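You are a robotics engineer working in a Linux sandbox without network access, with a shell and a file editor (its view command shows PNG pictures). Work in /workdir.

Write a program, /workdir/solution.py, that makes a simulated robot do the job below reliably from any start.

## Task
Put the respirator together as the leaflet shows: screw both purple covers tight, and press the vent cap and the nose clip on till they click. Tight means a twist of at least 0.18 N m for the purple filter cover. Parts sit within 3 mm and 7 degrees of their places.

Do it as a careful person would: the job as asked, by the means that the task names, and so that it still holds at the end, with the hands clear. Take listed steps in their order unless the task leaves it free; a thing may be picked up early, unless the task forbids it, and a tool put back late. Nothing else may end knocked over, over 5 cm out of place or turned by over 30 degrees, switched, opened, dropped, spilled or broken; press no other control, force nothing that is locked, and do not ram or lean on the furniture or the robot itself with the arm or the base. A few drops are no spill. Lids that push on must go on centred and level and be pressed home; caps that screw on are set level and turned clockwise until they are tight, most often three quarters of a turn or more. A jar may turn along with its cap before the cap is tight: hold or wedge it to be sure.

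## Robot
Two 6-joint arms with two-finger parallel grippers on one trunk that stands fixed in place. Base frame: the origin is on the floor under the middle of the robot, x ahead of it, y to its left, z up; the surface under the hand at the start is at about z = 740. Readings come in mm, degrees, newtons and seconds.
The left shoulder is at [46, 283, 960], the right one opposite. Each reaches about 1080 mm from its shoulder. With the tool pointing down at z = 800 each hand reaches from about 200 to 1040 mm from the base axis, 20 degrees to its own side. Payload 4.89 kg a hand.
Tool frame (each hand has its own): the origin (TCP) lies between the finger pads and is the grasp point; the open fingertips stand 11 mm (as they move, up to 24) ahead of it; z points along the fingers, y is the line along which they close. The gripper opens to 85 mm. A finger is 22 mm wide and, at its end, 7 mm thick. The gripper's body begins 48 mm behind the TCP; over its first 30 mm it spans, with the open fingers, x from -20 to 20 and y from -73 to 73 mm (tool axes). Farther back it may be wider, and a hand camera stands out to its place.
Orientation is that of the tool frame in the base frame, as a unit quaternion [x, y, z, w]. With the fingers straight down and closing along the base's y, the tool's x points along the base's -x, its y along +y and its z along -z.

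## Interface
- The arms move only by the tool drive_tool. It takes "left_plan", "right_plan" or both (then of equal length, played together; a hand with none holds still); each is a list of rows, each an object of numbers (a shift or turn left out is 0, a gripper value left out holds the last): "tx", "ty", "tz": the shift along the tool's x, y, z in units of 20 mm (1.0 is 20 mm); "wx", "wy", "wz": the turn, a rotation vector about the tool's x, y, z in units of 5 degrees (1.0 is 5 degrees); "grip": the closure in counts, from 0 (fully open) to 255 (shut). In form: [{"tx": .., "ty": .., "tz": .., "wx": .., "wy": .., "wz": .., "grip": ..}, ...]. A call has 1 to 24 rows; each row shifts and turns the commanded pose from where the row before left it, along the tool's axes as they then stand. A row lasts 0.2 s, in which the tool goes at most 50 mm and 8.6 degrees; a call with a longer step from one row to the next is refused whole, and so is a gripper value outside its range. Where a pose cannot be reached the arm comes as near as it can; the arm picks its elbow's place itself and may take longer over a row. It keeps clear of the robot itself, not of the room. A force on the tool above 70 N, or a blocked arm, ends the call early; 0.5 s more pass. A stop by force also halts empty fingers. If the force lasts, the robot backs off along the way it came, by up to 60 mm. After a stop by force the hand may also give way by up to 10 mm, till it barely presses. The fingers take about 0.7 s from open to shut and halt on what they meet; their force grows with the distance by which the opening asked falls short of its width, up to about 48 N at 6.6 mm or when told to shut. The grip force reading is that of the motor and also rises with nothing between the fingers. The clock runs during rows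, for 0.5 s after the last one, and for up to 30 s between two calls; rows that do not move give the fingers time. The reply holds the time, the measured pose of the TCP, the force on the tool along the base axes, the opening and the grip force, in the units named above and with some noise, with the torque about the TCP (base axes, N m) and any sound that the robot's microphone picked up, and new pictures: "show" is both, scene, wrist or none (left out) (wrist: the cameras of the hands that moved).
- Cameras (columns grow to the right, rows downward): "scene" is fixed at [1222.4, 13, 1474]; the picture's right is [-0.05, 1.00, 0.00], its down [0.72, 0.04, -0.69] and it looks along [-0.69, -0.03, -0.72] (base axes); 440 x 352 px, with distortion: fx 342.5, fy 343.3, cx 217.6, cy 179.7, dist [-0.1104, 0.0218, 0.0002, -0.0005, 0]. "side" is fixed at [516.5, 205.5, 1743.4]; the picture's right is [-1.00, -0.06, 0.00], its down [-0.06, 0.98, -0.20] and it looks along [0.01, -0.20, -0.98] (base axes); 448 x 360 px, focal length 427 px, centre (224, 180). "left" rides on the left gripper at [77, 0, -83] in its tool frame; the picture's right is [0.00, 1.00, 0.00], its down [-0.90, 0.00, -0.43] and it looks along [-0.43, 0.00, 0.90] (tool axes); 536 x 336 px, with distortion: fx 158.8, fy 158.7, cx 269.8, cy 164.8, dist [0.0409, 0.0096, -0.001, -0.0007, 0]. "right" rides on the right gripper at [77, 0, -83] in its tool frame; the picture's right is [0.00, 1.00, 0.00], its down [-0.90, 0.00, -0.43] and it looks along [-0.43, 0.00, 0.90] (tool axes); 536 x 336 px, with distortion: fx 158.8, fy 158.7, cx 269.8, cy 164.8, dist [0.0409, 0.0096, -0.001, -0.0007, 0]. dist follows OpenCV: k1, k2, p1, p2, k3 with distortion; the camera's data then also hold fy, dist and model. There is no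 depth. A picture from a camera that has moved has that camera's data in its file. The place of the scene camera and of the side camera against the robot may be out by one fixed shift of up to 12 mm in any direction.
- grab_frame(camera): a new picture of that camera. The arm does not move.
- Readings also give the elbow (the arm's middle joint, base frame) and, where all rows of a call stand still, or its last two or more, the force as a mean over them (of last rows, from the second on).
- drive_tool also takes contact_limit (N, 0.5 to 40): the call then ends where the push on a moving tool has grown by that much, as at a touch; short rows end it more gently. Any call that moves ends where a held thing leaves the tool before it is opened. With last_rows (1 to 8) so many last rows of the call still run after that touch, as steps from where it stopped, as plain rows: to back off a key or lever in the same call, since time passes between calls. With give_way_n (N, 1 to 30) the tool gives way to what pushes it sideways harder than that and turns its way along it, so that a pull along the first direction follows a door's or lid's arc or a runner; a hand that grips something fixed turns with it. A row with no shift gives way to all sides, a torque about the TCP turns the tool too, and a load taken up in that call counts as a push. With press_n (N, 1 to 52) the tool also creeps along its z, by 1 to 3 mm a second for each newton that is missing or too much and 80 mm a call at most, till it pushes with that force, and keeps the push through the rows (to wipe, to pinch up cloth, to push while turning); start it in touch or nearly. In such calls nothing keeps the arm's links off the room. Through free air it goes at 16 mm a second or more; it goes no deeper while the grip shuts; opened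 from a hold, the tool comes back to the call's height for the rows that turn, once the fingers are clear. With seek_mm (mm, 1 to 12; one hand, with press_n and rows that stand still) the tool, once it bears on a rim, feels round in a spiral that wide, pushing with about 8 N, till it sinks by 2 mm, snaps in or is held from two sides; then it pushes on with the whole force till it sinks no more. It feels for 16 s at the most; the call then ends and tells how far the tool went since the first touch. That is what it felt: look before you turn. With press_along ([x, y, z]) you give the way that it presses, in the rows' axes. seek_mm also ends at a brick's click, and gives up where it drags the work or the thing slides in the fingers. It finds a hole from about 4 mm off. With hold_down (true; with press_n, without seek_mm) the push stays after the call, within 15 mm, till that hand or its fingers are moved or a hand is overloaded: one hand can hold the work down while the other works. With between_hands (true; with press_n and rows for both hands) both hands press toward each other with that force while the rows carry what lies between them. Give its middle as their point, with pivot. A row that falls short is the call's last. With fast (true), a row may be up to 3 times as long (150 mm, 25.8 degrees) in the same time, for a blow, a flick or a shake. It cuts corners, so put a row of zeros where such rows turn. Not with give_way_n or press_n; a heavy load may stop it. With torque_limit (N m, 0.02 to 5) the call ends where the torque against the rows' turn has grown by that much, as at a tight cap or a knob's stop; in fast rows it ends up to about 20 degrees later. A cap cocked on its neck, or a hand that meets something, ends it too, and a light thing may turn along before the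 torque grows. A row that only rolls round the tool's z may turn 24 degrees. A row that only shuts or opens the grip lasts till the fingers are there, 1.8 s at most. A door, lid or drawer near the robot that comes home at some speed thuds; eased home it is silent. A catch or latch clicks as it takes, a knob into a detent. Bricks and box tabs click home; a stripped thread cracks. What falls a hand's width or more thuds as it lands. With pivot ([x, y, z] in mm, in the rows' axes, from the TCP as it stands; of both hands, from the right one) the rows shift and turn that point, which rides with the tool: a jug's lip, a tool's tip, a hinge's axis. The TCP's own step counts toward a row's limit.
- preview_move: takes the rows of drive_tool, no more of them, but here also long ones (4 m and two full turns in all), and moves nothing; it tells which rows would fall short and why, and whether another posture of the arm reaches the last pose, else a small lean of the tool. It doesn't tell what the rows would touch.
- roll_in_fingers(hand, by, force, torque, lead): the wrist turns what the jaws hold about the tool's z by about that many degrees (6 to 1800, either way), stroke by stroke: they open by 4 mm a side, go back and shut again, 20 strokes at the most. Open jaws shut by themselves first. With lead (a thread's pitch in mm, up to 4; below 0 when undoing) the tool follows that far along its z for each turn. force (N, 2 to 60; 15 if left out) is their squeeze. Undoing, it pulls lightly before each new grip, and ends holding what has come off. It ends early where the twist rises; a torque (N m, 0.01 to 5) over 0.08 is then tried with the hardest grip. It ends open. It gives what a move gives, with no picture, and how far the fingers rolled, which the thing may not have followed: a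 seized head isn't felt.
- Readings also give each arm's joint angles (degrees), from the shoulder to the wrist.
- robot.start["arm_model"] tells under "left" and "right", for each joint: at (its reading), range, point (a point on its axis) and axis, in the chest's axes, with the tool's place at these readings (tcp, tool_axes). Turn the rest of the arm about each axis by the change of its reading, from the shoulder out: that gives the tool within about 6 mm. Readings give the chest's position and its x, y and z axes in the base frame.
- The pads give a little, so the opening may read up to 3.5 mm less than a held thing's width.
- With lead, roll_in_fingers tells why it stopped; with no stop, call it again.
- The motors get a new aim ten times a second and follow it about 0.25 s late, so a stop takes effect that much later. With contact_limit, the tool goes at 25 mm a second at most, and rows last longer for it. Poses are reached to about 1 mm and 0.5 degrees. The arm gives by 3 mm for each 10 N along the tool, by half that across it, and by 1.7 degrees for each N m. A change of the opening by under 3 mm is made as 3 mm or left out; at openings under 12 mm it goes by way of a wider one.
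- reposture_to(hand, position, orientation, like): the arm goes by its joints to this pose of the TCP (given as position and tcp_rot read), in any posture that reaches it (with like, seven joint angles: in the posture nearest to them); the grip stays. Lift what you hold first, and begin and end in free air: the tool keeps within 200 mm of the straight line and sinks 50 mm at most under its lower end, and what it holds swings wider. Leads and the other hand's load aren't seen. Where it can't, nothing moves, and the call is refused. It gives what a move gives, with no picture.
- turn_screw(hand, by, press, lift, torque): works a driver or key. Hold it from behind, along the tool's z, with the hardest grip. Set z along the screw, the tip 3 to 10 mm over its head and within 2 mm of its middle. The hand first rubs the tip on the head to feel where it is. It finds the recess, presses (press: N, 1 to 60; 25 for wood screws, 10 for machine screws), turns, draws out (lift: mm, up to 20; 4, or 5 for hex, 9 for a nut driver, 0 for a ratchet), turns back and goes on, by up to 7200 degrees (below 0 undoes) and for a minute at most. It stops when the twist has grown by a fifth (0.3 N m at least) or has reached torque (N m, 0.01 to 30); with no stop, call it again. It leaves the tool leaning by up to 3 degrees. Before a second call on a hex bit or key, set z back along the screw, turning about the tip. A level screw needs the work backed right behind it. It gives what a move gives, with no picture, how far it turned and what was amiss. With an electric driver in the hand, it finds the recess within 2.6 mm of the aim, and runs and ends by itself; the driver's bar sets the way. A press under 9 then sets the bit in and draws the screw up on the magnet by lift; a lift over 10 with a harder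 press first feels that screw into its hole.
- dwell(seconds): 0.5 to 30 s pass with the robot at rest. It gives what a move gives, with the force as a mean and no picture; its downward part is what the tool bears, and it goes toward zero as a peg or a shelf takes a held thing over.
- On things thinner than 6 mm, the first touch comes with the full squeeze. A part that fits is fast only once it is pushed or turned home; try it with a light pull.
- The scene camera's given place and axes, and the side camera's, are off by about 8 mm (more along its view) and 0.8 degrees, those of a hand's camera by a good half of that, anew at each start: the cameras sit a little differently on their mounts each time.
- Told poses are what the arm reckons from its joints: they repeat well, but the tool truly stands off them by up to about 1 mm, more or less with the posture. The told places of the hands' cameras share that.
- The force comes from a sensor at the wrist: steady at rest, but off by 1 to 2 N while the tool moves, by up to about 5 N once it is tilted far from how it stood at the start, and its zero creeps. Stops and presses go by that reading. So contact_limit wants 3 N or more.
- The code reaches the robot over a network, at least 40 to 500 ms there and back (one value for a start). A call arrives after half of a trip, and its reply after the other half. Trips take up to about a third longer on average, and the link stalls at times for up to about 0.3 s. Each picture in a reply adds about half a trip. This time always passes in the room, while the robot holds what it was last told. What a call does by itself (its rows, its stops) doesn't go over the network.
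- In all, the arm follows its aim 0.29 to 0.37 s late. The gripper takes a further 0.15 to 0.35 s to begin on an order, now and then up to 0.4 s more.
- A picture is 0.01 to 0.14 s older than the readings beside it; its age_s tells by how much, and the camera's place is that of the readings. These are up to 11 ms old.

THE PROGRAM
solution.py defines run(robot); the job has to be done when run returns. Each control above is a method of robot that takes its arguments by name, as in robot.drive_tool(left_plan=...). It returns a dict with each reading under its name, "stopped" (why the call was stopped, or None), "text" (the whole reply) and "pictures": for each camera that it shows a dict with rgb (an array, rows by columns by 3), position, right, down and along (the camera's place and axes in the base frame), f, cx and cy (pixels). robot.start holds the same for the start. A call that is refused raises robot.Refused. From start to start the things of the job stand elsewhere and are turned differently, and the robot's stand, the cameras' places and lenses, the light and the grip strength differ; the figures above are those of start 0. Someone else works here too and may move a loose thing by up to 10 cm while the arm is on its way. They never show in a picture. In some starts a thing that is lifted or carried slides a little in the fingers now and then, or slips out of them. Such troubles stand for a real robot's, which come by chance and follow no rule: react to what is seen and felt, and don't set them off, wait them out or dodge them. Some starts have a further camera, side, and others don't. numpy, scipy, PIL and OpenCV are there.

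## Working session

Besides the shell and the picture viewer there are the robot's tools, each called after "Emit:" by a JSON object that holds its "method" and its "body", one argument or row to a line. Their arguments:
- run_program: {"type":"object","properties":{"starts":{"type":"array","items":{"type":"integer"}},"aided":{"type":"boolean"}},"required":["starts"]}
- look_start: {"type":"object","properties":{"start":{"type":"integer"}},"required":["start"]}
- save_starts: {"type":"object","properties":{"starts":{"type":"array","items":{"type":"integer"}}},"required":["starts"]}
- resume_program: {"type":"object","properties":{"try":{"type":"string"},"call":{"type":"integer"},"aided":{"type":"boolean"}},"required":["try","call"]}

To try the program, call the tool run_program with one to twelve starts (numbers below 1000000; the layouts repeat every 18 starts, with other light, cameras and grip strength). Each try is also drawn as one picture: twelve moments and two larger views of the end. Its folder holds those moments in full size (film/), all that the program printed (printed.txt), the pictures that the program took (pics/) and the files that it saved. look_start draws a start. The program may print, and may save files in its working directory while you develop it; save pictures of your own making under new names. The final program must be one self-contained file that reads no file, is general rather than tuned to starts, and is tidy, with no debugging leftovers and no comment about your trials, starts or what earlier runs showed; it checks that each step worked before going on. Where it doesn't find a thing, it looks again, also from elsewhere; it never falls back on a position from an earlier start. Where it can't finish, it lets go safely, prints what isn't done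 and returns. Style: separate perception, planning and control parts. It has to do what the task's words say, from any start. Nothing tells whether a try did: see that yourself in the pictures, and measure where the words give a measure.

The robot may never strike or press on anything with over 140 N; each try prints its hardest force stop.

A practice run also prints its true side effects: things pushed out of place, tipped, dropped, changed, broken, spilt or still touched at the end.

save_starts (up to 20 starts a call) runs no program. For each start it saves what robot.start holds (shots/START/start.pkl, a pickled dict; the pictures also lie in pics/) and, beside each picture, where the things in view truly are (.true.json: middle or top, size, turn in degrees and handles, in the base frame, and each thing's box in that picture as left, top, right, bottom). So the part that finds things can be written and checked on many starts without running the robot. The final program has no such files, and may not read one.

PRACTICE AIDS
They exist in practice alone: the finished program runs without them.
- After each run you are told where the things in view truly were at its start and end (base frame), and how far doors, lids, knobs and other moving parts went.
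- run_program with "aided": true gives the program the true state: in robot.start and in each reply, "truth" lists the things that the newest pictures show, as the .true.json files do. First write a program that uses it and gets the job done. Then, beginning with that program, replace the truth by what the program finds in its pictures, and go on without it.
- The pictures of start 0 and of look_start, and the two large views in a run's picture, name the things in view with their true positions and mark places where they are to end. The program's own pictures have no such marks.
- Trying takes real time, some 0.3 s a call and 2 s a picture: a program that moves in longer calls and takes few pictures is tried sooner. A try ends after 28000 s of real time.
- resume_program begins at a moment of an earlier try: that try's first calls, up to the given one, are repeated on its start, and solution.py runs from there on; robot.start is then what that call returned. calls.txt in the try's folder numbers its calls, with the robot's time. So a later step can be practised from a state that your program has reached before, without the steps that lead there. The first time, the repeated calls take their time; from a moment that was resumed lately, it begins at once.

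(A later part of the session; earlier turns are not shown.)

```bash
cd /workdir; cat src/a_geometry.py src/b_view.py src/b_x_parts.py
```

```text
"""Puts a respirator together: valves, rings, nose clip, vent cap, cartridges, discs, covers.

Lengths are in mm, angles in degrees and forces in N, in the robot's base frame.
A pose is [x, y, z, yaw, lean_x, lean_y]: a place, a turn about the vertical, and then a tilt that
swings the downward axis toward the level vector `lean`, whose length is the angle.
"""
from contextlib import suppress
from dataclasses import dataclass, replace
from functools import partial

import cv2
import numpy as np
from scipy.ndimage import maximum_filter
from scipy.optimize import least_squares
from scipy.spatial.transform import Rotation

# ======================================================================================
# Geometry
# ======================================================================================

UP = np.array([0.0, 0.0, 1.0])
FLIP = np.diag([1.0, -1.0, -1.0])
CAMERA = np.array([77.0, 0.0, -83.0])       # a hand's camera, in the tool frame
TABLE = 740.0


def norm(v):
    return np.linalg.norm(v, axis=-1)


def unit(v):
    return v / np.maximum(norm(v), 1e-9)[..., None]


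def wrap(angle, period=360.0):
    return (angle + period / 2) % period - period / 2


def bearing(angle):
    return np.array([np.cos(np.radians(angle)), np.sin(np.radians(angle))])


def turn(degrees):
    return Rotation.from_rotvec(np.radians(degrees)).as_matrix()


def make_pose(xy, z, yaw=0.0, lean=(0.0, 0.0)):
    return np.array([xy[0], xy[1], z, yaw, lean[0], lean[1]], float)


def raised(pose, height):
    return pose + [0, 0, height, 0, 0, 0]


def axes(pose):
    """Axes of a thing at this pose; its z points up."""
    return turn([pose[5], -pose[4], 0]) @ turn([0, 0, pose[3]])


def tool_axes(pose):
    """Axes of a tool at this pose; its z points down and its camera lies toward the yaw."""
    return axes(pose) @ FLIP


def pose_from_axes(place, frame, near_yaw=0.0):
    lean = -unit(frame[:2, 2]) * np.degrees(np.arccos(np.clip(frame[2, 2], -1, 1)))
    level = turn([lean[1], -lean[0], 0]).T @ frame
    yaw = np.degrees(np.arctan2(level[1, 0], level[0, 0]))
    return np.r_[place, near_yaw + wrap(yaw - near_yaw), lean]


def to_world(pose, points):
    return np.asarray(points, float) @ axes(pose).T + pose[:3]


def to_local(pose, points):
    return (np.asarray(points, float) - pose[:3]) @ axes(pose)


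def compose(pose, local):
    """A pose that is given in the frame of another."""
    return pose_from_axes(to_world(pose, local[:3]), axes(pose) @ axes(local), pose[3] + local[3])


def relative(pose, other):
    """The other pose in the frame of this one."""
    return pose_from_axes(to_local(pose, other[:3]), axes(pose).T @ axes(other), other[3] - pose[3])


def turned_to(pose, yaw):
    return np.r_[pose[:3], yaw, pose[4:]]


def circle(radius, z, count=60):
    """Points of a circle and their outward normals."""
    out = np.c_[bearing(np.arange(count) * 360 / count).T, np.zeros(count)]
    return out * radius + z * UP, out


def rounded(width, depth, radius, z, step=3.0):
    """Points of a rectangle with round corners and their outward normals."""
    points, normals = [], []
    for side in range(4):
        a, b = (width / 2, depth / 2) if side % 2 == 0 else (depth / 2, width / 2)
        count = max(1, round(2 * (b - radius) / step))
        along = ((np.arange(count) + 0.5) / count * 2 - 1) * (b - radius)
        bend = max(2, round(radius * np.pi / 2 / step))
        arc = np.c_[bearing((np.arange(bend) + 0.5) * 90 / bend).T, np.zeros(bend)]
        frame = turn([0, 0, 90 * side]).T
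        points += [np.c_[np.full(count, a), along, np.full(count, z)] @ frame,
                   (arc * radius + [a - radius, b - radius, z]) @ frame]
        normals += [np.tile(frame[0], (count, 1)), arc @ frame]
    return np.vstack(points), np.vstack(normals)


def tip_ahead(opening):
    """How far the fingertips stand ahead of the TCP."""
    return np.interp(opening, [0, 18.4, 32.4, 45.4, 58.3, 72.4, 85.3], [24.2, 24.2, 23.4, 21.9, 19.3, 15.6, 11.0])


class Reach:
    """Closed-form reach of one arm, from the model that the robot gives."""

    def __init__(self, start, side):
        model = start["arm_model"][side]
        chest, origin = np.array(start["chest axes"]).T, np.array(start["chest position"])
        point, axis = np.array(model["point"]) @ chest.T + origin, np.array(model["axis"]) @ chest.T
        across = axis[1]
        self.base = np.r_[point[0, :2], point[1, 2]]
        self.span = sum(norm(np.cross(point[b] - point[a], across)) for a, b in ((1, 3), (3, 4)))
        self.offset = (point[6] - point[0]) @ across
        self.link = abs((point[6] - point[5]) @ axis[5])
        self.tool = abs((chest @ model["tcp"] + origin - point[5]) @ axis[6])
        self.roll_limit = model["range"][6][1]
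        self.roll_sense = np.sign((chest @ model["tcp"] + origin - point[5]) @ axis[6])

    def _wrist(self, pose):
        down = tool_axes(pose)[:, 2]
        wrist = pose[:3] - self.tool * down - self.base
        heading = np.degrees(np.arctan2(wrist[1], wrist[0]) - np.arcsin(np.clip(self.offset / norm(wrist[:2]), -1, 1)))
        across = np.r_[bearing(heading + 90), 0]
        return wrist - self.link * unit(np.cross(down, across)) - self.offset * across, heading

    def heading(self, xy):
        """Bearing along which the arm stretches to this place."""
        return self._wrist(make_pose(xy, TABLE))[1]

    def roll(self, pose):
        """Angle of the last joint, clockwise from above."""
        return self._wrist(pose)[1] + 180 - pose[3]

    def yaws(self, xy, through, step):
        """The yaws, `step` apart and passing through a given one, that the wrist's range holds at this place."""
        middle = self.heading(xy) + 180
        return middle + wrap(through + np.arange(0, 360, step) - middle)

    def slack(self, pose):
        """Length that the arm has to spare at this pose; far below zero where the wrist can't roll so far."""
        if abs(self.roll(pose)) > self.roll_limit - 9:
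            return -999.0
        return self.span - norm(self._wrist(pose)[0])


# ======================================================================================
# Perception
# ======================================================================================

X, Y, Z, YAW, LEAN_X, LEAN_Y = np.eye(6)    # the ways in which a pose can change
FINGER_ROW = 180                            # below this row a hand's picture may show its own fingers


class View:
    """A picture with its camera; `tool` is the pose of the hand that carries the camera."""

    def __init__(self, picture, mount=np.zeros(6), tool=None):
        self.tool = tool
        self.focal = np.array([picture["f"], picture.get("fy", picture["f"])])
        self.centre = np.array([picture["cx"], picture["cy"]])
        self.distortion = np.array(picture.get("dist", np.zeros(5)), float)
        self.told_eye = np.array(picture["position"], float)
        left, _, right = np.linalg.svd(np.column_stack([picture["right"], picture["down"], picture["along"]]))
        self.told_frame = left @ right
        self.set_mount(mount)
        self.image = cv2.GaussianBlur(picture["rgb"].astype(np.float32), (0, 0), 0.6)
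        self.board = self._board_colour()

    def _board_colour(self):
        colours = self.image[::3, ::3].reshape(-1, 3)
        strength = (colours[:, 1] - colours[:, 0] - abs(colours[:, 2] - colours[:, 1])) / level(colours)
        teal = colours[strength > max(0.6 * np.percentile(strength, 97), 0.08)]
        return np.median(teal, axis=0) if len(teal) > 50 else np.array([100.0, 150.0, 150.0])

    def set_mount(self, mount):
        self.eye = self.told_eye + self.told_frame @ mount[:3]
        self.frame = self.told_frame @ turn(mount[3:])

    def project(self, points):
        local = (np.asarray(points, float) - self.eye) @ self.frame
        depth = np.maximum(local[..., 2], 1e-3)
        x, y = local[..., 0] / depth, local[..., 1] / depth
        k1, k2, p1, p2, k3 = self.distortion
        r2 = np.minimum(x * x + y * y, 5)
        gain = 1 + r2 * (k1 + r2 * (k2 + r2 * k3))
        return np.stack([x * gain + 2 * p1 * x * y + p2 * (r2 + 2 * x * x),
                         y * gain + p1 * (r2 + 2 * y * y) + 2 * p2 * x * y], -1) * self.focal + self.centre

    def sees(self, points):
        rows = self.image.shape[0] if self.tool is None else FINGER_ROW
        pixels = self.project(points)
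        return np.all((pixels > 2) & (pixels < [self.image.shape[1] - 3, rows - 3]), axis=-1)

    def sample(self, pixels):
        flat = np.clip(pixels, -9, 9999).astype(np.float32).reshape(pixels.shape[0], -1, 2)
        colours = cv2.remap(self.image, flat, None, cv2.INTER_CUBIC, borderMode=cv2.BORDER_REPLICATE)
        return np.maximum(colours, 0).reshape(*pixels.shape[:-1], 3)

    def tint(self, name, colours):
        """How much of a named tint colours have, from 0 to 1, with the board's colour as the yardstick."""
        (r, g, b), (r0, g0, b0) = (np.moveaxis(c / level(c)[..., None], -1, 0) for c in (colours, self.board))
        b = b + g0 - b0
        teal = (g - r) / (g0 - r0)
        values = {
            "teal": lambda: np.minimum(2.5 * teal - 0.75, 2 - 10 * abs(b - g)),
            "plain": lambda: np.minimum(1.75 - 2.5 * teal, 2 - 6 * np.maximum(r - g, abs(b - g))),
            "blue": lambda: np.minimum(np.maximum((b - g - 0.07) / 0.08, (colours[..., 2] - 243) / 8),
                                       (g - r - 0.08) / 0.1),
            "warm": lambda: np.minimum((r - b - 0.05) / 0.1, (g - b - 0.03) / 0.06),
            "purple": lambda: np.minimum((r - g + 0.04) / 0.1, (b - g - 0.1) / 0.15),
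        }
        return np.clip(values[name](), 0, 1).astype(np.float32)

    def brightness(self, colours):
        """Against the board's, as a logarithm."""
        return np.log(level(colours) / level(self.board)).astype(np.float32)


def level(colours):
    return colours.mean(-1) + 15


def grid(pose, width, depth, cell, z=0.0):
    """Points that cover a level rectangle, as the rows and columns of a top view."""
    x, y = np.meshgrid(*(np.arange(-(size // (2 * cell)), size // (2 * cell) + 1) * cell for size in (width, depth)))
    return to_world(pose, np.dstack([x, y, np.full(x.shape, z)]))


def mean_over(image, shape):
    """At each place of a top view, the mean over a shape that is centred there."""
    return cv2.filter2D(image, -1, shape.astype(np.float32) / max(shape.sum(), 1), borderType=cv2.BORDER_REPLICATE)


def box_distance(points, width, depth, radius=0.0):
    """Signed distance from a rectangle with round corners."""
    excess = np.abs(points[..., :2]) - [width / 2 - radius, depth / 2 - radius]
    return norm(np.maximum(excess, 0)) + np.minimum(excess.max(-1), 0) - radius


class Edges:
    """The edges that a view shows near an outline, which is given as points and normals in a thing's own frame.

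    `judge` rates the colours on the inner and outer side of an edge; `reach` is how many pixels off it may lie.
    """

    def __init__(self, view, pose, points, normals, judge, reach, usable):
        self.view, self.points = view, points
        pixels, ahead, outside = (view.project(to_world(pose, points + 0.1 * shift))
                                  for shift in (0, np.cross(UP, normals), normals))
        self.across = unit(ahead - pixels)[:, ::-1] * [1, -1]
        self.across *= np.sign(((outside - pixels) * self.across).sum(1))[:, None]
        steps = np.arange(-reach - 3, reach + 3.01, 0.5)
        profile = view.sample(pixels[:, None] + steps[:, None] * self.across[:, None])
        inner, outer, steps = profile[:, :-8], profile[:, 8:], steps[4:-4]
        slope = np.abs(((profile[:, 3:-5] - profile[:, 5:-3]) * unit(inner - outer)).sum(2))
        fitting = np.clip(judge(inner, outer), 0, 1)
        peak = np.zeros(slope.shape, bool)
        peak[:, 1:-1] = (slope[:, 1:-1] >= slope[:, :-2]) & (slope[:, 1:-1] > slope[:, 2:]) & (slope[:, 1:-1] > 2)
        score = peak * np.sqrt(slope) * fitting * np.exp(-0.5 * (steps / reach) ** 2)
        row, best = np.arange(len(pixels)), np.clip(score.argmax(1), 1, len(steps) - 2)
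        before, top, after = (slope[row, best + k] for k in (-1, 0, 1))
        shift = steps[best] + np.clip(0.25 * (before - after) / np.minimum(before - 2 * top + after, -1e-6), -0.5, 0.5)
        self.pixels = pixels + shift[:, None] * self.across
        self.weight = fitting[row, best] * (score[row, best] > 0) * np.minimum(1, top / 8) * usable

    def offsets(self, pose):
        return ((self.view.project(to_world(pose, self.points)) - self.pixels) * self.across).sum(1)

    def misfit(self, pose):
        return (self.offsets(pose) * self.weight)[self.weight > 0]

    def share(self, pose):
        """Part of the outline that lies on an edge."""
        return np.mean((self.weight > 0.2) & (np.abs(self.offsets(pose)) < 0.7))


def fit_outline(views, pose, find, free, reaches=(3.0, 2.0, 1.5)):
    """Moves a pose along the rows of `free` till the edges that `find` gives fit. Also tells each view's share."""
    for reach in reaches:
        edges = [find(view, pose, reach) for view in views]

        def residuals(change):
            return np.concatenate([edge.misfit(pose + change @ free) for edge in edges] + [0.01 * change])

        pose = pose + least_squares(residuals, np.zeros(len(free)), loss="cauchy", f_scale=0.2 * reach).x @ free
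    return pose, np.array([edge.share(pose) for edge in edges])


def hidden(eye, points, discs, margin=0.0):
    """Whether level discs (x, y, z, radius) stand between the eye and these points."""
    behind = np.zeros(points.shape[:-1], bool)
    for x, y, z, radius in discs:
        share = ((z - points[..., 2]) / (eye[2] - points[..., 2]))[..., None]
        behind |= (norm((points + share * (eye - points))[..., :2] - (x, y)) < radius + margin) & (share[..., 0] > 0)
    return behind



# ---- Loose parts. ----

@dataclass(frozen=True)
class Kind:
    """A kind of part. Its outline lies `face` above its foot."""
    name: str
    count: int
    tint: str
    width: float
    face: float
    height: float
    length: float = 0.0                     # of a part that isn't round
    bore: float = 0.0
    spokes: tuple = ()                      # radii between which its top has dark slots
    knob: float = 0.0                       # width of what rises above the outline
    stand: float = 0.0                      # height of the rails that it is laid out on

    @property
    def radius(self):
        return np.hypot(self.width, self.length) / 2

    @property
    def thin(self):
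        return self.height < 6

    def distance(self, points):
        """Signed distance from the outline."""
        if self.length:
            return box_distance(points, self.length, self.width, 5.0)
        return norm(points[..., :2]) - self.width / 2

    def outline(self):
        if self.length:
            return rounded(self.length, self.width, 5.0, self.face, 2.0)
        return circle(self.width / 2, self.face)


VALVE = Kind("valve disc", 3, "blue", 24.0, 1.7, 11.0, knob=12.0)
RING = Kind("sealing ring", 2, "warm", 51.3, 5.0, 5.0, bore=31.0, stand=8.0)
CLIP = Kind("nose clip", 1, "warm", 20.0, 11.0, 12.0, length=40.0)
CAP = Kind("vent cap", 1, "plain", 39.0, 19.5, 21.0, spokes=(6.0, 15.0))
CARTRIDGE = Kind("filter cartridge", 2, "plain", 52.0, 26.0, 26.0, spokes=(8.0, 20.0))
DISC = Kind("filter disc", 2, "plain", 46.0, 5.0, 5.0, stand=8.0)
COVER = Kind("filter cover", 2, "purple", 65.4, 28.0, 41.0, knob=48.0)
KINDS = (VALVE, RING, CLIP, CAP, CARTRIDGE, DISC, COVER)


@dataclass(eq=False)
class Part:
    kind: Kind
    pose: np.ndarray
    score: float = 1.0
    astray: bool = False                    # it has fallen onto the mask or against it


def match_part(view, kind, points, yaws):
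    """For each yaw, how well each place of a top view fits as the middle of a part's outline."""
    colours = view.sample(view.project(points))
    tint, light = view.tint(kind.tint, colours), view.brightness(colours)
    span, cell, scores = kind.radius * 2 + 20, norm(points[0, 1] - points[0, 0]), []
    for yaw in yaws:
        offsets = grid(make_pose((0, 0), 0, -yaw), span, span, cell)
        distance, radius = kind.distance(offsets), norm(offsets)
        inside, around = (distance < -1) & (radius >= kind.bore / 2), (distance > 3) & (distance < 9)
        fits = mean_over(tint, inside)
        if kind.tint == "plain":
            first, last = kind.spokes or (6.0, 17.0)
            for angle in range(0, 360, 90):
                side = offsets[..., :2] @ bearing(angle) >= 0.6 * radius
                rim = mean_over(light, inside & side & (radius > last))
                slots = rim - mean_over(light, side & (radius > first) & (radius < last))
                lighter = rim - mean_over(light, around & side)
                shows = (slots + 0.02) / 0.1 if kind.spokes else np.minimum(1.5 - np.abs(slots) / 0.1, lighter / 0.1)
                fits = np.min([fits, shows, 2 * mean_over(tint, inside & side) - 1], axis=0)
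        scores.append(np.maximum(fits, 0) * (1 - mean_over(tint, around)))
    return np.array(scores)


def find_parts(views, area, size, cell=2.0):
    """All parts that views from above show in an area, the clearest first."""
    found = []
    for kind in KINDS:
        points = grid(area, size[0] + 130, size[1] + 130, cell, kind.stand + kind.face)
        yaws = np.arange(0, 180, 15) if kind.length else [0]
        scores, total = 0, 0
        for view in views:
            slant = norm((view.eye - points)[..., :2]) / (view.eye - points)[..., 2]
            whole = cv2.erode(view.sees(points).astype(np.uint8), np.ones((int(kind.width / cell) + 1,) * 2))
            weight = whole * np.exp(-(slant / 0.5) ** 2)
            scores, total = scores + match_part(view, kind, points, yaws) * weight, total + weight
        scores = scores / np.maximum(total, 0.02)
        best = scores.max(0)
        for row, column in np.argwhere((best > 0.2) & (best == cv2.dilate(best, np.ones((7, 7))))):
            pose = make_pose(points[row, column], area[2] + kind.stand, area[3] + yaws[scores[:, row, column].argmax()])
            found.append(Part(kind, pose, best[row, column]))
    parts = []
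    for part in sorted(found, key=lambda part: -part.score):
        if all(norm((part.pose - other.pose)[:2]) > 0.4 * (part.kind.width + other.kind.width) for other in parts):
            parts.append(part)
    return [part for part in parts if box_distance(to_local(area, part.pose[:3]), *size) < 0]


def shows_part(view, kind, pose):
    """Whether a view of the mask shows a part's own colours at this pose, and not those of its bare seat."""
    outer, inner = (view.sample(view.project(to_world(pose, kind.outline()[0][None] * [k, k, 1]))) for k in (0.8, 0.6))
    if kind.tint == "plain":
        return view.tint("plain", inner).mean() > 0.78 and (bool(kind.spokes) or view.brightness(inner).std() < 0.155)
    glaring = view.tint("teal", outer) * (kind.tint == "blue")      # glare turns blue to teal
    return np.maximum(view.tint(kind.tint, outer), glaring).mean() > 0.35


def part_edges(view, pose, reach, kind):
    """A part's silhouette: its foot where its side faces the camera, and its face elsewhere."""
    def judge(inner, outer):
        lighter = (view.brightness(inner) - view.brightness(outer) - 0.05) / 0.15
        differs = np.maximum(1 - view.tint(kind.tint, outer), lighter)
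        return 2 * view.tint(kind.tint, inner) * np.minimum(differs, 1) - 0.3

    (points, normals), eye = kind.outline(), to_local(pose, view.eye)
    points[((eye - points) * normals).sum(1) > 0, 2] = 0
    knob = [(0, 0, z, kind.knob / 2) for z in np.linspace(kind.face + 1, kind.height, 3) if kind.knob]
    return Edges(view, pose, points, normals, judge, reach, ~hidden(eye, points, knob, 1.5))


def fit_part(views, kind, pose, free):
    return fit_outline(views, pose, partial(part_edges, kind=kind), free + [YAW] * bool(kind.length))
```

```bash
cd /workdir; cat src/b_y_scene.py src/c_planning.py
```

```text
def fit_stray(views, kind, pose):
    """Fits a part at any height and tilt, and tells how well the three best views show it so."""
    pose, shares = fit_part(views, kind, pose, [X, Y, Z, LEAN_X, LEAN_Y])
    if norm(pose[4:]) < 10:
        pose, shares = fit_part(views, kind, pose * (X + Y + Z), [X, Y, Z])
    return pose, np.sort(shares)[-3:].mean()


def find_strays(views, kind, mask, cell=3.0):
    """The thin parts of a kind that views from all sides show on the mask or close around it."""
    offsets = grid(np.zeros(6), kind.width + 20, kind.width + 20, cell)
    distance = kind.distance(offsets)
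    inside, around = (distance < -2) & (norm(offsets) >= kind.bore / 2), (distance > 2) & (distance < 9)
    points = np.array([grid(mask, 330, 330, cell, z) for z in range(5, 110, 9)])
    scores = []
    for view in views:
        colours = view.sample(view.project(points))
        shade = view.tint(kind.tint, colours) * np.clip(view.brightness(colours) + 0.9, 0, 1) * view.sees(points)
        scores.append([mean_over(layer, inside) - mean_over(layer, around) for layer in shade])
    scores = np.sort(scores, axis=0)[-3:].mean(0) * (box_distance(to_local(mask, points), *PLATE) < NEAR_PLATE)
    peaks = (scores == maximum_filter(scores, 5)) & (scores > 0.15)
    strays = []
    for point in points[peaks][np.argsort(-scores[peaks])[:10]]:
        leans = [(0, 0)] + [30 * bearing(angle) for angle in range(0, 360, 90)]
        fits = [fit_stray(views, kind, make_pose(point, point[2] - kind.face, 0, lean)) for lean in leans]
        pose, share = fit_stray(views, kind, max(fits, key=lambda fit: fit[1])[0])
        if share > 0.61 and sum(shows_part(view, kind, pose) for view in views) > 1:
            strays.append(Part(kind, pose, share, astray=True))
    return strays


def measure_part(views, part, floor):
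    """Fits a loose part to a view from above and any closer ones; None if they disagree.

    It lies level on the board or on its rails unless the views clearly show otherwise.
    """
    if part.astray:                         # it has just been measured from all sides
        return part.pose
    kind = part.kind
    fits = [fit_part(views, kind, make_pose(part.pose, floor + height, part.pose[3]), [X, Y])
            for height in {0.0, kind.stand}]
    pose, shares = max(fits, key=lambda fit: fit[1].mean())
    if len(views) == 1:
        return pose
    leans = [part.pose[4:]] + [30 * bearing(angle) for angle in range(0, 360, 90) if shares.min() < 0.7]
    fits = [fit_part(views, kind, np.r_[part.pose[:4], lean], [X, Y, Z, LEAN_X, LEAN_Y]) for lean in leans]
    free, free_shares = max(fits, key=lambda fit: fit[1].mean())
    if (norm(free[4:]) > 16 or abs(free[2] - pose[2]) > 4) and free_shares.min() > max(shares.min() + 0.1, 0.4):
        return free
    (above, _), (close, share) = (fit_part([view], kind, pose, [X, Y]) for view in (views[0], views[-1]))
    return above if share[0] > 0.2 and norm((above - close)[:2]) < 3.5 else None


def seat_offset(view, kind, place):
    """How far off its place a view clearly shows a part, or None if the part is neither there nor just beside it."""
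    starts = [place] + [place + np.r_[8 * bearing(angle), 0, 0, 0, 0] for angle in range(0, 360, 45)]
    fits = [fit_part([view], kind, start, [X, Y]) for start in starts if shows_part(view, kind, start)]
    pose, shares = max(fits, key=lambda fit: fit[1][0], default=(place, [0]))
    if shares[0] > 0.45 and norm((pose - place)[:2]) > 3.3 and shows_part(view, kind, pose):
        return (pose - place) * (X + Y)
    return np.zeros(6) if shows_part(view, kind, place) else None


class Scene:
    """What is known of the board, the mask and the parts."""

    def __init__(self, board):
        self.board, self.mask = board, None
        self.parts, self.rails = [], []
        self.misses = []                    # tool poses at which a grasp has failed
        self.discs = list(MASK_BODY)        # the mask with what is fitted to it

    @property
    def floor(self):
        return self.board[2]

    def on_rails(self, part):
        return any(norm(part.pose[:3] - rail) < 4.5 for rail in self.rails)

    def propped(self, part):
        """Whether a thin part rests on something other than the board or its rails."""
        return part.kind.thin and (part.pose[4:].any() or part.pose[2] > self.floor + 2 and not self.on_rails(part))

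    def note_parts(self, views, area, size, forget):
        """Enters the parts that these views show in an area; within `forget` of its middle they replace all others."""
        def apart(part, others):
            return all(norm((part.pose - other.pose)[:2]) > 20 for other in others)

        found = [part for part in find_parts(views, area, size)
                 if box_distance(to_local(self.mask, part.pose[:3]), *PLATE) > 0
                 and box_distance(to_local(self.board, part.pose[:3]), *BOARD) < (80 if part.score > 0.55 else 0)]
        near = [part for part in found if norm((part.pose - area)[:2]) < forget]
        self.parts = near + [part for part in self.parts if norm((part.pose - area)[:2]) >= forget and apart(part, near)]
        self.parts += [part for part in found if part.score > 0.6 and apart(part, self.parts)]

    def cup_under(self, part):
        local = to_local(self.mask, part.pose[:3])
        return next((cup for cup in CUPS if local[2] > RIM - 20 and norm(local[:2] - cup) < 7), None)

    def note_stray(self, stray):
        self.parts = [stray] + [part for part in self.parts if part.kind is not stray.kind
                                or box_distance(to_local(self.mask, part.pose[:3]), *PLATE) > NEAR_PLATE]

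    def note_mask(self, view):
        """Follows the mask; tells whether this view shows it well enough to aim by."""
        for yaws in (np.arange(-8, 9, 4), np.arange(-60, 61, 4)):
            rough = match_mask(view, self.mask, 130, self.mask[3] + yaws, self.discs)[1]
            pose, share = fit_mask(view, rough, self.discs)
            if share > 0.2:
                self.mask = pose
                return norm((pose[:3] - view.eye)[:2]) < 45
        return False

    def mask_stayed(self, view):
        pose, share = fit_mask(view, self.mask, self.discs)
        return share > 0.06 and norm((pose - self.mask)[:2]) < 2.5

    def note_fitted(self, step):
        self.discs += [(*step.xy, step.foot + z, step.kind.radius) for z in (0, step.kind.face)]
        if step.kind.knob:
            self.discs.append((*step.xy, step.foot + step.kind.height, step.kind.knob / 2))


# ======================================================================================
# Planning
# ======================================================================================

TRAVEL = 170.0                              # height of a travelling TCP over the board
HOVER = 50.0                                # length of the straight way to and from a grasp or a seat
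SPARE = 8.0                                 # reach that an arm is to keep in hand
UNDER = 6.0                                 # how much deeper the fingers feel their way at a propped part


@dataclass(frozen=True)
class Handling:
    """How a kind of part is handled. Heights count from its foot."""
    wide: float                             # openings of the fingers: on the way down to the part,
    shut: float                             # as asked for to grip it,
    holding: float                          # as read while it is held,
    loose: float                            # to let go of it on the mask,
    tamp: float                             # and to press it home with the fingertips
    tips: float                             # height of the fingertips while it is held
    top: float                              # and while it is pressed home
    forces: tuple                           # pushes to try on it, in this order
    aside: float = 0.0                      # how far off its middle it is gripped
    dip: float = 0.0                        # how much deeper it is gripped while it lies on its rails
    guided: bool = True                     # its seat has a post or a rim to feel for
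    clicks: bool = False


HANDLING = {
    VALVE: Handling(19.0, 9.0, 12.0, 20.0, 0.0, 2.2, 10.0, (0, 6, 12)),
    RING: Handling(26.0, 8.0, 12.0, 22.0, 27.0, 0.8, 4.3, (6, 12), aside=19.2, guided=False),
    CLIP: Handling(34.0, 16.0, 20.0, 29.0, 0.0, 1.8, 11.3, (20, 35, 45, 52, 52), clicks=True),
    CAP: Handling(54.0, 35.5, 38.6, 48.0, 0.0, 6.0, 20.3, (20, 35, 45, 52, 52), clicks=True),
    CARTRIDGE: Handling(68.0, 48.5, 51.7, 61.0, 0.0, 11.0, 22.5, (20, 35, 50)),
    DISC: Handling(60.0, 43.0, 45.8, 55.0, 15.0, 0.8, 5.0, (0, 5), dip=5.0, guided=False),
    COVER: Handling(82.0, 61.0, 65.6, 76.0, 0.0, 12.0, 40.2, (5,), guided=False),
}


@dataclass(frozen=True)
class Step:
    """A part's place on the mask. Its foot is lowered to the height `low` at most, and is home at `foot`."""
    kind: Kind
    where: str
    xy: tuple
    low: float
    foot: float

    def seat(self, mask, height):
        return compose(mask, make_pose(self.xy, height))


@dataclass(frozen=True)
class Grasp:
    """A way to take a part that lies at `pose`; `hold` is the tool's pose in that frame."""
    kind: Kind
    pose: np.ndarray
    hold: np.ndarray
    deeper: float = 0.0

    @property
    def tool(self):
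        return compose(self.pose, self.hold)

    @property
    def above(self):
        return hover(self.tool, self.pose)


def in_cups(kind, low, foot):
    return [Step(kind, f"{name} cup", cup, low, foot) for name, cup in zip(("first", "second"), CUPS)]


STEPS = (in_cups(VALVE, 64.0, 68.0) + [Step(VALVE, "vent", VENT, 66.0, 70.0)] + in_cups(RING, RIM, 68.0)
         + [Step(CLIP, "nose", NOSE, 59.0, 62.0), Step(CAP, "vent", VENT, 61.0, 64.0)]
         + in_cups(CARTRIDGE, 72.5, 73.0) + in_cups(DISC, 99.5, 97.0) + in_cups(COVER, 76.0, 74.0))


def hand_hull(opening):
    """Points on the outside of a gripper, its camera and the wrist, in the tool frame."""
    points = [(x, y, z) for x, y, z in np.array([[20, 73, -48], [45, 60, -80]])]
    for back in (0, 7, 14, 24, 34, 44, 54):
        thick, half = 7 + 0.65 * np.clip(back - 14, 0, 40), 11 + 0.4 * max(back - 25, 0)
        points += [(half, opening / 2 + y, tip_ahead(opening) - back) for y in (0, thick)]
    points = np.vstack([np.array(points) * [x, y, 1] for x in np.linspace(-1, 1, 7) for y in (-1, 1)])
    camera = [CAMERA + [x, y, 15] for x in (-25, 0, 25) for y in (-45, -15, 15, 45)]
    return np.vstack([points, camera, circle(150, -250, 16)[0]])


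def clearance(scene, tool, opening, skip=None):
    """Room between a hand and the mask, the loose parts, and the leaflet that slopes up behind the board."""
    points = hand_hull(opening) @ tool_axes(tool).T + tool[:3]
    on_board = to_local(scene.board, points)
    room = [np.maximum((BOARD[1] / 2 + 7 - on_board[:, 1]) * 0.82 + on_board[:, 2] * 0.57, on_board[:, 2] - 270)]
    if scene.mask is not None:
        local = to_local(scene.mask, points)
        room.append(np.maximum(box_distance(local, *PLATE), local[:, 2] - PLATE_HEIGHT))
        room += [np.maximum(norm(local[:, :2] - (x, y)) - radius, local[:, 2] - z) for x, y, z, radius in scene.discs]
    for part in scene.parts:
        if part is not skip:
            local = to_local(part.pose, points)
            room.append(np.maximum(part.kind.distance(local), local[:, 2] - part.kind.height))
    return np.min(room)


def plan_view(scene, reach, point, height, yaw, slant=0.0):
    """A pose that puts the camera straight over a point, with about this yaw, or None."""
    options = []
    for option in reach.yaws(point, yaw, 15):
        for lean in range(0, 36, 4):
            pose = make_pose((0, 0), 0, option, lean * bearing(reach.heading(point)) + slant * bearing(option))
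            pitch = pose[4:] @ bearing(option)
            ahead = height * np.tan(np.radians(min(2, 14 - pitch))) * bearing(option)   # keeps it clear of the fingers
            pose[:3] = np.r_[point[:2] + ahead, scene.floor + height] - tool_axes(pose) @ CAMERA
            if reach.slack(pose) > SPARE and pitch > -3:
                options.append((abs(wrap(option - yaw)) / 30 + lean / 6, pose))
                break
    options.sort(key=lambda option: option[0])
    return next((pose for _, pose in options if clearance(scene, pose, 85) > 25), None)


def hover(tool, part):
    """Where a hand waits over a part or a seat."""
    return tool + np.r_[HOVER * axes(part)[:, 2], 0, 0, 0]


def workable(reach, tool, part):
    return min(reach.slack(tool), reach.slack(hover(tool, part))) > SPARE


def plan_hold(kind, lean=0.0, on_rails=False):
    """The tool's pose in the frame of a part, when it leans about the line along which the fingers close."""
    handling = HANDLING[kind]
    tips = handling.tips - handling.dip * on_rails + 11 * np.sin(np.radians(abs(lean)))
    hold = make_pose((0, handling.aside), tips, 0, (lean, 0))
    return hold + np.r_[axes(hold)[:, 2] * tip_ahead(handling.holding), 0, 0, 0]


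def ways_to_grip(scene, reach, part):
    """A part's pose, turned to each yaw at which it may be gripped."""
    kind, pose = part.kind, part.pose
    if kind.length:
        return [turned_to(pose, yaw) for yaw in reach.yaws(pose, pose[3], 180)]
    if not pose[4:].any() or pose[2] > scene.floor + PLATE_HEIGHT:
        return [turned_to(pose, yaw) for yaw in reach.yaws(pose, scene.board[3], 10)]
    uphill = np.degrees(np.arctan2(pose[5], pose[4]))
    ways = [turned_to(pose, yaw) for yaw in reach.yaws(pose, uphill, 180)]      # across its slope, to clear the board
    if kind.bore:                           # a ring's high side can be gripped as if the ring leaned less
        wall = np.array([0, HANDLING[kind].aside, kind.face / 2])
        for yaw in reach.yaws(pose, uphill - 90, 20)[[-1, 0, 1]]:
            place = to_world(turned_to(pose, yaw), wall)
            ways += [compose(make_pose(place, place[2], yaw, share * pose[4:]), make_pose(-wall, -wall[2]))
                     for share in (0, 0.3, 0.6)]
    return ways


def plan_grasp(scene, reach, part, yaw):
    """A grasp with much room, little lean and about this yaw, unlike those tried before; or None."""
    kind, best, found = part.kind, -np.inf, None
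    for pose in ways_to_grip(scene, reach, part):
        outward = np.sign(bearing(pose[3]) @ bearing(reach.heading(pose)))
        for lean in range(-40 if part.astray else 0, 41, 4):
            grasp = Grasp(kind, pose, plan_hold(kind, lean * outward, scene.on_rails(part)), UNDER * scene.propped(part))
            tool = grasp.tool
            if workable(reach, tool, pose):
                room = min(clearance(scene, tool, HANDLING[kind].wide, part), 8)
                worth = room + 3 * min(room - 1, 0) - abs(lean) / 2 - 4 * (lean != 0) - abs(pose[3] - yaw) / 180
                worth -= 5 * sum(norm(wrap(tool - miss)) < 15 for miss in scene.misses)
                if worth > best and room > -3:
                    best, found = worth, grasp
                if not part.astray:         # on the open board the tool leans only as far as the reach asks
                    break
    return found


def plan_setting(scene, reach, kind, place, hold, yaw, any_yaw=False):
    """The tool's pose that brings a held part to a place, with much room and about this yaw, or None."""
    options = []
    for option in reach.yaws(place, place[3], 180 if kind.length and not any_yaw else 15):
        tool = compose(turned_to(place, option), hold)
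        if workable(reach, tool, place):
            options.append((min(clearance(scene, tool, HANDLING[kind].loose), 5) - abs(option - yaw) / 180, tool))
    return max(options, key=lambda option: option[0])[1] if options else None


def plan_free_spot(scene, kind, reaches):
    """A place on the board with much room around it, that all these arms reach with ease, or None."""
    points = grid(scene.board, *BOARD, 10.0).reshape(-1, 3)
    room = [-box_distance(to_local(scene.board, points), *BOARD), box_distance(to_local(scene.mask, points), *PLATE) - 25]
    room += [norm((points - part.pose[:3])[:, :2]) - part.kind.radius for part in scene.parts]
    room += [norm(points - rail) - 28 for rail in scene.rails]
    room = np.min(room, axis=0)
    for index in np.argsort(-room):
        above = make_pose(points[index], scene.floor + TRAVEL)
        if all(reach.slack(turned_to(above, reach.heading(above) + 180)) > 3 * SPARE for reach in reaches):
            return make_pose(above, scene.floor) if room[index] > kind.radius + 5 else None
    return None


def plan_route(scene, reach, start, goal):
    """Poses that lead up, across and down; the high ones are drawn in as far as the arm needs."""
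    def high(pose):
        pose = raised(pose, max(scene.floor + TRAVEL - pose[2], 0))
        inward = np.r_[-bearing(reach.heading(pose)), 0, 0, 0, 0]
        return next((pose + inward * k for k in range(0, 120, 5) if reach.slack(pose + inward * k) > SPARE), pose)

    if norm((goal - start)[:3]) < 20 and norm((goal - start)[3:]) < 15:
        return [goal]
    return [high(start), high(goal), goal]


def plan_parking(reach):
    """A pose beside the shoulder, out of the other arm's way."""
    return make_pose(reach.base[:2] + [360, 60 * np.sign(reach.base[1])], TABLE + 340, 180)
```

```bash
cd /workdir; cat src/d_control.py
```

```text
# ======================================================================================
# Control
# ======================================================================================

GIVE = 0.4                                  # mm by which an arm yields along the tool for each newton
TIGHT = 0.42                                # N m; well over the twist that counts as tight


class Failed(Exception):
    """Something did not work; the text says what was seen or felt."""


class Lost(Failed):
    """The part is no longer in the fingers."""


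class Missing(Failed):
    """The whole board has been searched for a part in vain."""


class Hand:
    """One arm with its gripper and camera."""

    def __init__(self, robot, side):
        self.robot, self.side = robot, side
        self.reach = Reach(robot.start, side)
        self.reply = robot.start
        self.aim = self.pose                        # the commanded pose, as far as it is known
        self.mount = np.zeros(6)                    # how the camera sits off its told place
        self.hold = None                            # the tool's pose in the frame of the part that it holds
        self.clicked = False

    def read(self, name):
        return np.array(self.reply[f"{self.side}_{name}"], float)

    @property
    def pose(self):
        frame = Rotation.from_quat(self.read("tcp_rot")).as_matrix() @ FLIP
        place = self.read("position")
        return pose_from_axes(place, frame, self.reach.heading(place) + 180 - self.roll)

    @property
    def roll(self):
        return self.reach.roll_sense * self.read("joint angles")[-1]

    @property
    def opening(self):
        return float(self.read("gripper_width"))

    def _take(self, reply):
        self.reply = reply
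        heard = " ".join(line for line in reply["text"].splitlines() if "heard" in line)
        self.clicked |= "snap" in heard or "click" in heard
        return reply["stopped"]

    def _drive(self, rows, **options):
        try:
            stopped = self._take(self.robot.drive_tool(**{self.side + "_plan": rows}, **options))
        except self.robot.Refused as refusal:
            raise Failed(f"a move was refused: {refusal}") from refusal
        if stopped and "left the tool" in stopped:
            self.aim, self.hold = self.pose, None
            raise Lost("the part left the fingers")
        return stopped

    def _rows(self, path, step):
        rows, at = [], self.aim
        for goal in path:
            change = goal - at
            count = int(np.ceil(max(norm(change[:3]) / step, norm(change[3:]) / 7.5, 0.01)))
            for _ in range(count):
                frame, after = tool_axes(at), at + change / count
                spin = Rotation.from_matrix(frame.T @ tool_axes(after)).as_rotvec(degrees=True)
                values = np.r_[(after - at)[:3] @ frame / 20, spin / 5]
                rows.append(dict(zip(("tx", "ty", "tz", "wx", "wy", "wz"), values.tolist())))
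                at = after
        return rows

    def _follow(self, path, step, **options):
        rows = self._rows(path, step)
        for first in range(0, len(rows), 24):
            stopped = self._drive(rows[first:first + 24], **options)
            if stopped:
                self.aim = self.pose
                return stopped
        self.aim = np.array(path[-1], float)
        return None

    def move(self, *path, step=45.0):
        """Goes through poses in free air, and learns from where the tool ends what was truly commanded."""
        if self._follow(path, step):
            raise Failed("the hand met something on its way")
        error = self.pose - self.aim
        if norm(error[:3]) > 10 or norm(error[3:]) > 6:
            self.aim = self.pose
            raise Failed("the arm fell short")
        trust = [1 if norm(error[:3]) > 1.5 else 0.3, 1 if norm(error[3:]) > 1 else 0.3]
        self.aim = self.aim + error * np.repeat(trust, 3)

    def settle(self, goal):
        """Makes up for what a move has missed."""
        for _ in range(3):
            self.move(goal)
            if norm((self.pose - goal)[:3]) < 0.6:
                break

    def feel(self, goal, step=2.0, force=4.0):
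        """Goes straight toward a pose and stops at a touch, which it tells."""
        start = self.aim
        if not self._follow([goal], step, contact_limit=force):
            return False
        way = unit((goal - start)[:3])
        self.aim = np.r_[start[:3] + way * ((self.pose - start)[:3] @ way), goal[3:]]
        return True

    def press(self, force, rows=({},) * 4, **options):
        """Pushes along the fingers while the rows run. Gives the pose under that push and why it was stopped."""
        stopped = self._drive(list(rows), press_n=force, **options)
        pose = self.pose
        given = GIVE * max(self.read("ft_force")[2], 0) * tool_axes(pose)[:, 2]
        self.aim = np.r_[pose[:3] + given, pose[3], self.aim[4:]]
        return pose, stopped

    def grip(self, opening):
        counts = np.interp(opening, [0, 4.3, 11.2, 18.4, 32.4, 45.4, 58.3, 72.4, 85.3],
                           [255, 240, 220, 200, 160, 120, 80, 40, 0])
        self._drive([{"grip": float(counts)}])

    def grips(self, handling):
        """Whether opening and grip force are those of a held part; a single reading of the force may dip."""
        for _ in range(4):
            if abs(self.opening - handling.holding) < 2.5 and self.read("grip_force") > 4:
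                return True
            self.rest()
        return False

    def release(self, opening):
        self.hold = None
        self.grip(opening)

    def rest(self):
        self._take(self.robot.dwell(seconds=0.5))

    def look(self):
        self.rest()
        return View(self.robot.grab_frame(camera=self.side)["pictures"][self.side], self.mount, self.pose)

    def screw(self, loose, most=1200.0):
        """Turns a held cap clockwise until it is tight, and tells whether it got so.

        It pushes all the while, so that the work can't turn along.
        """
        limit, turned, careful, tight = self.reach.roll_limit - 12, 0.0, 0, False
        idle = self.read("moment")[2]
        self.grip(0)
        while turned < most and not tight:
            before = self.roll
            if limit - before < 20:
                pose = self.pose
                self.move(pose)
                self.grip(loose)
                self.move(turned_to(pose, pose[3] + before + limit))
                self.settle(turned_to(pose, pose[3] + before + limit))
                self.grip(0)
            elif careful:
                self.press(18, [{"wz": 0.3}] * 2 + [{}] * 2)
                careful -= 1
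            else:
                rows = [{"wz": 2.0}] * min(int((limit - before) / 10), 22) + [{}] * 2
                careful = 15 * bool(self.press(12, rows, torque_limit=0.2)[1])
            turned += max(self.roll - before, 0)
            tight = self.read("moment")[2] - idle > TIGHT
        self.move(self.pose)
        return tight
```

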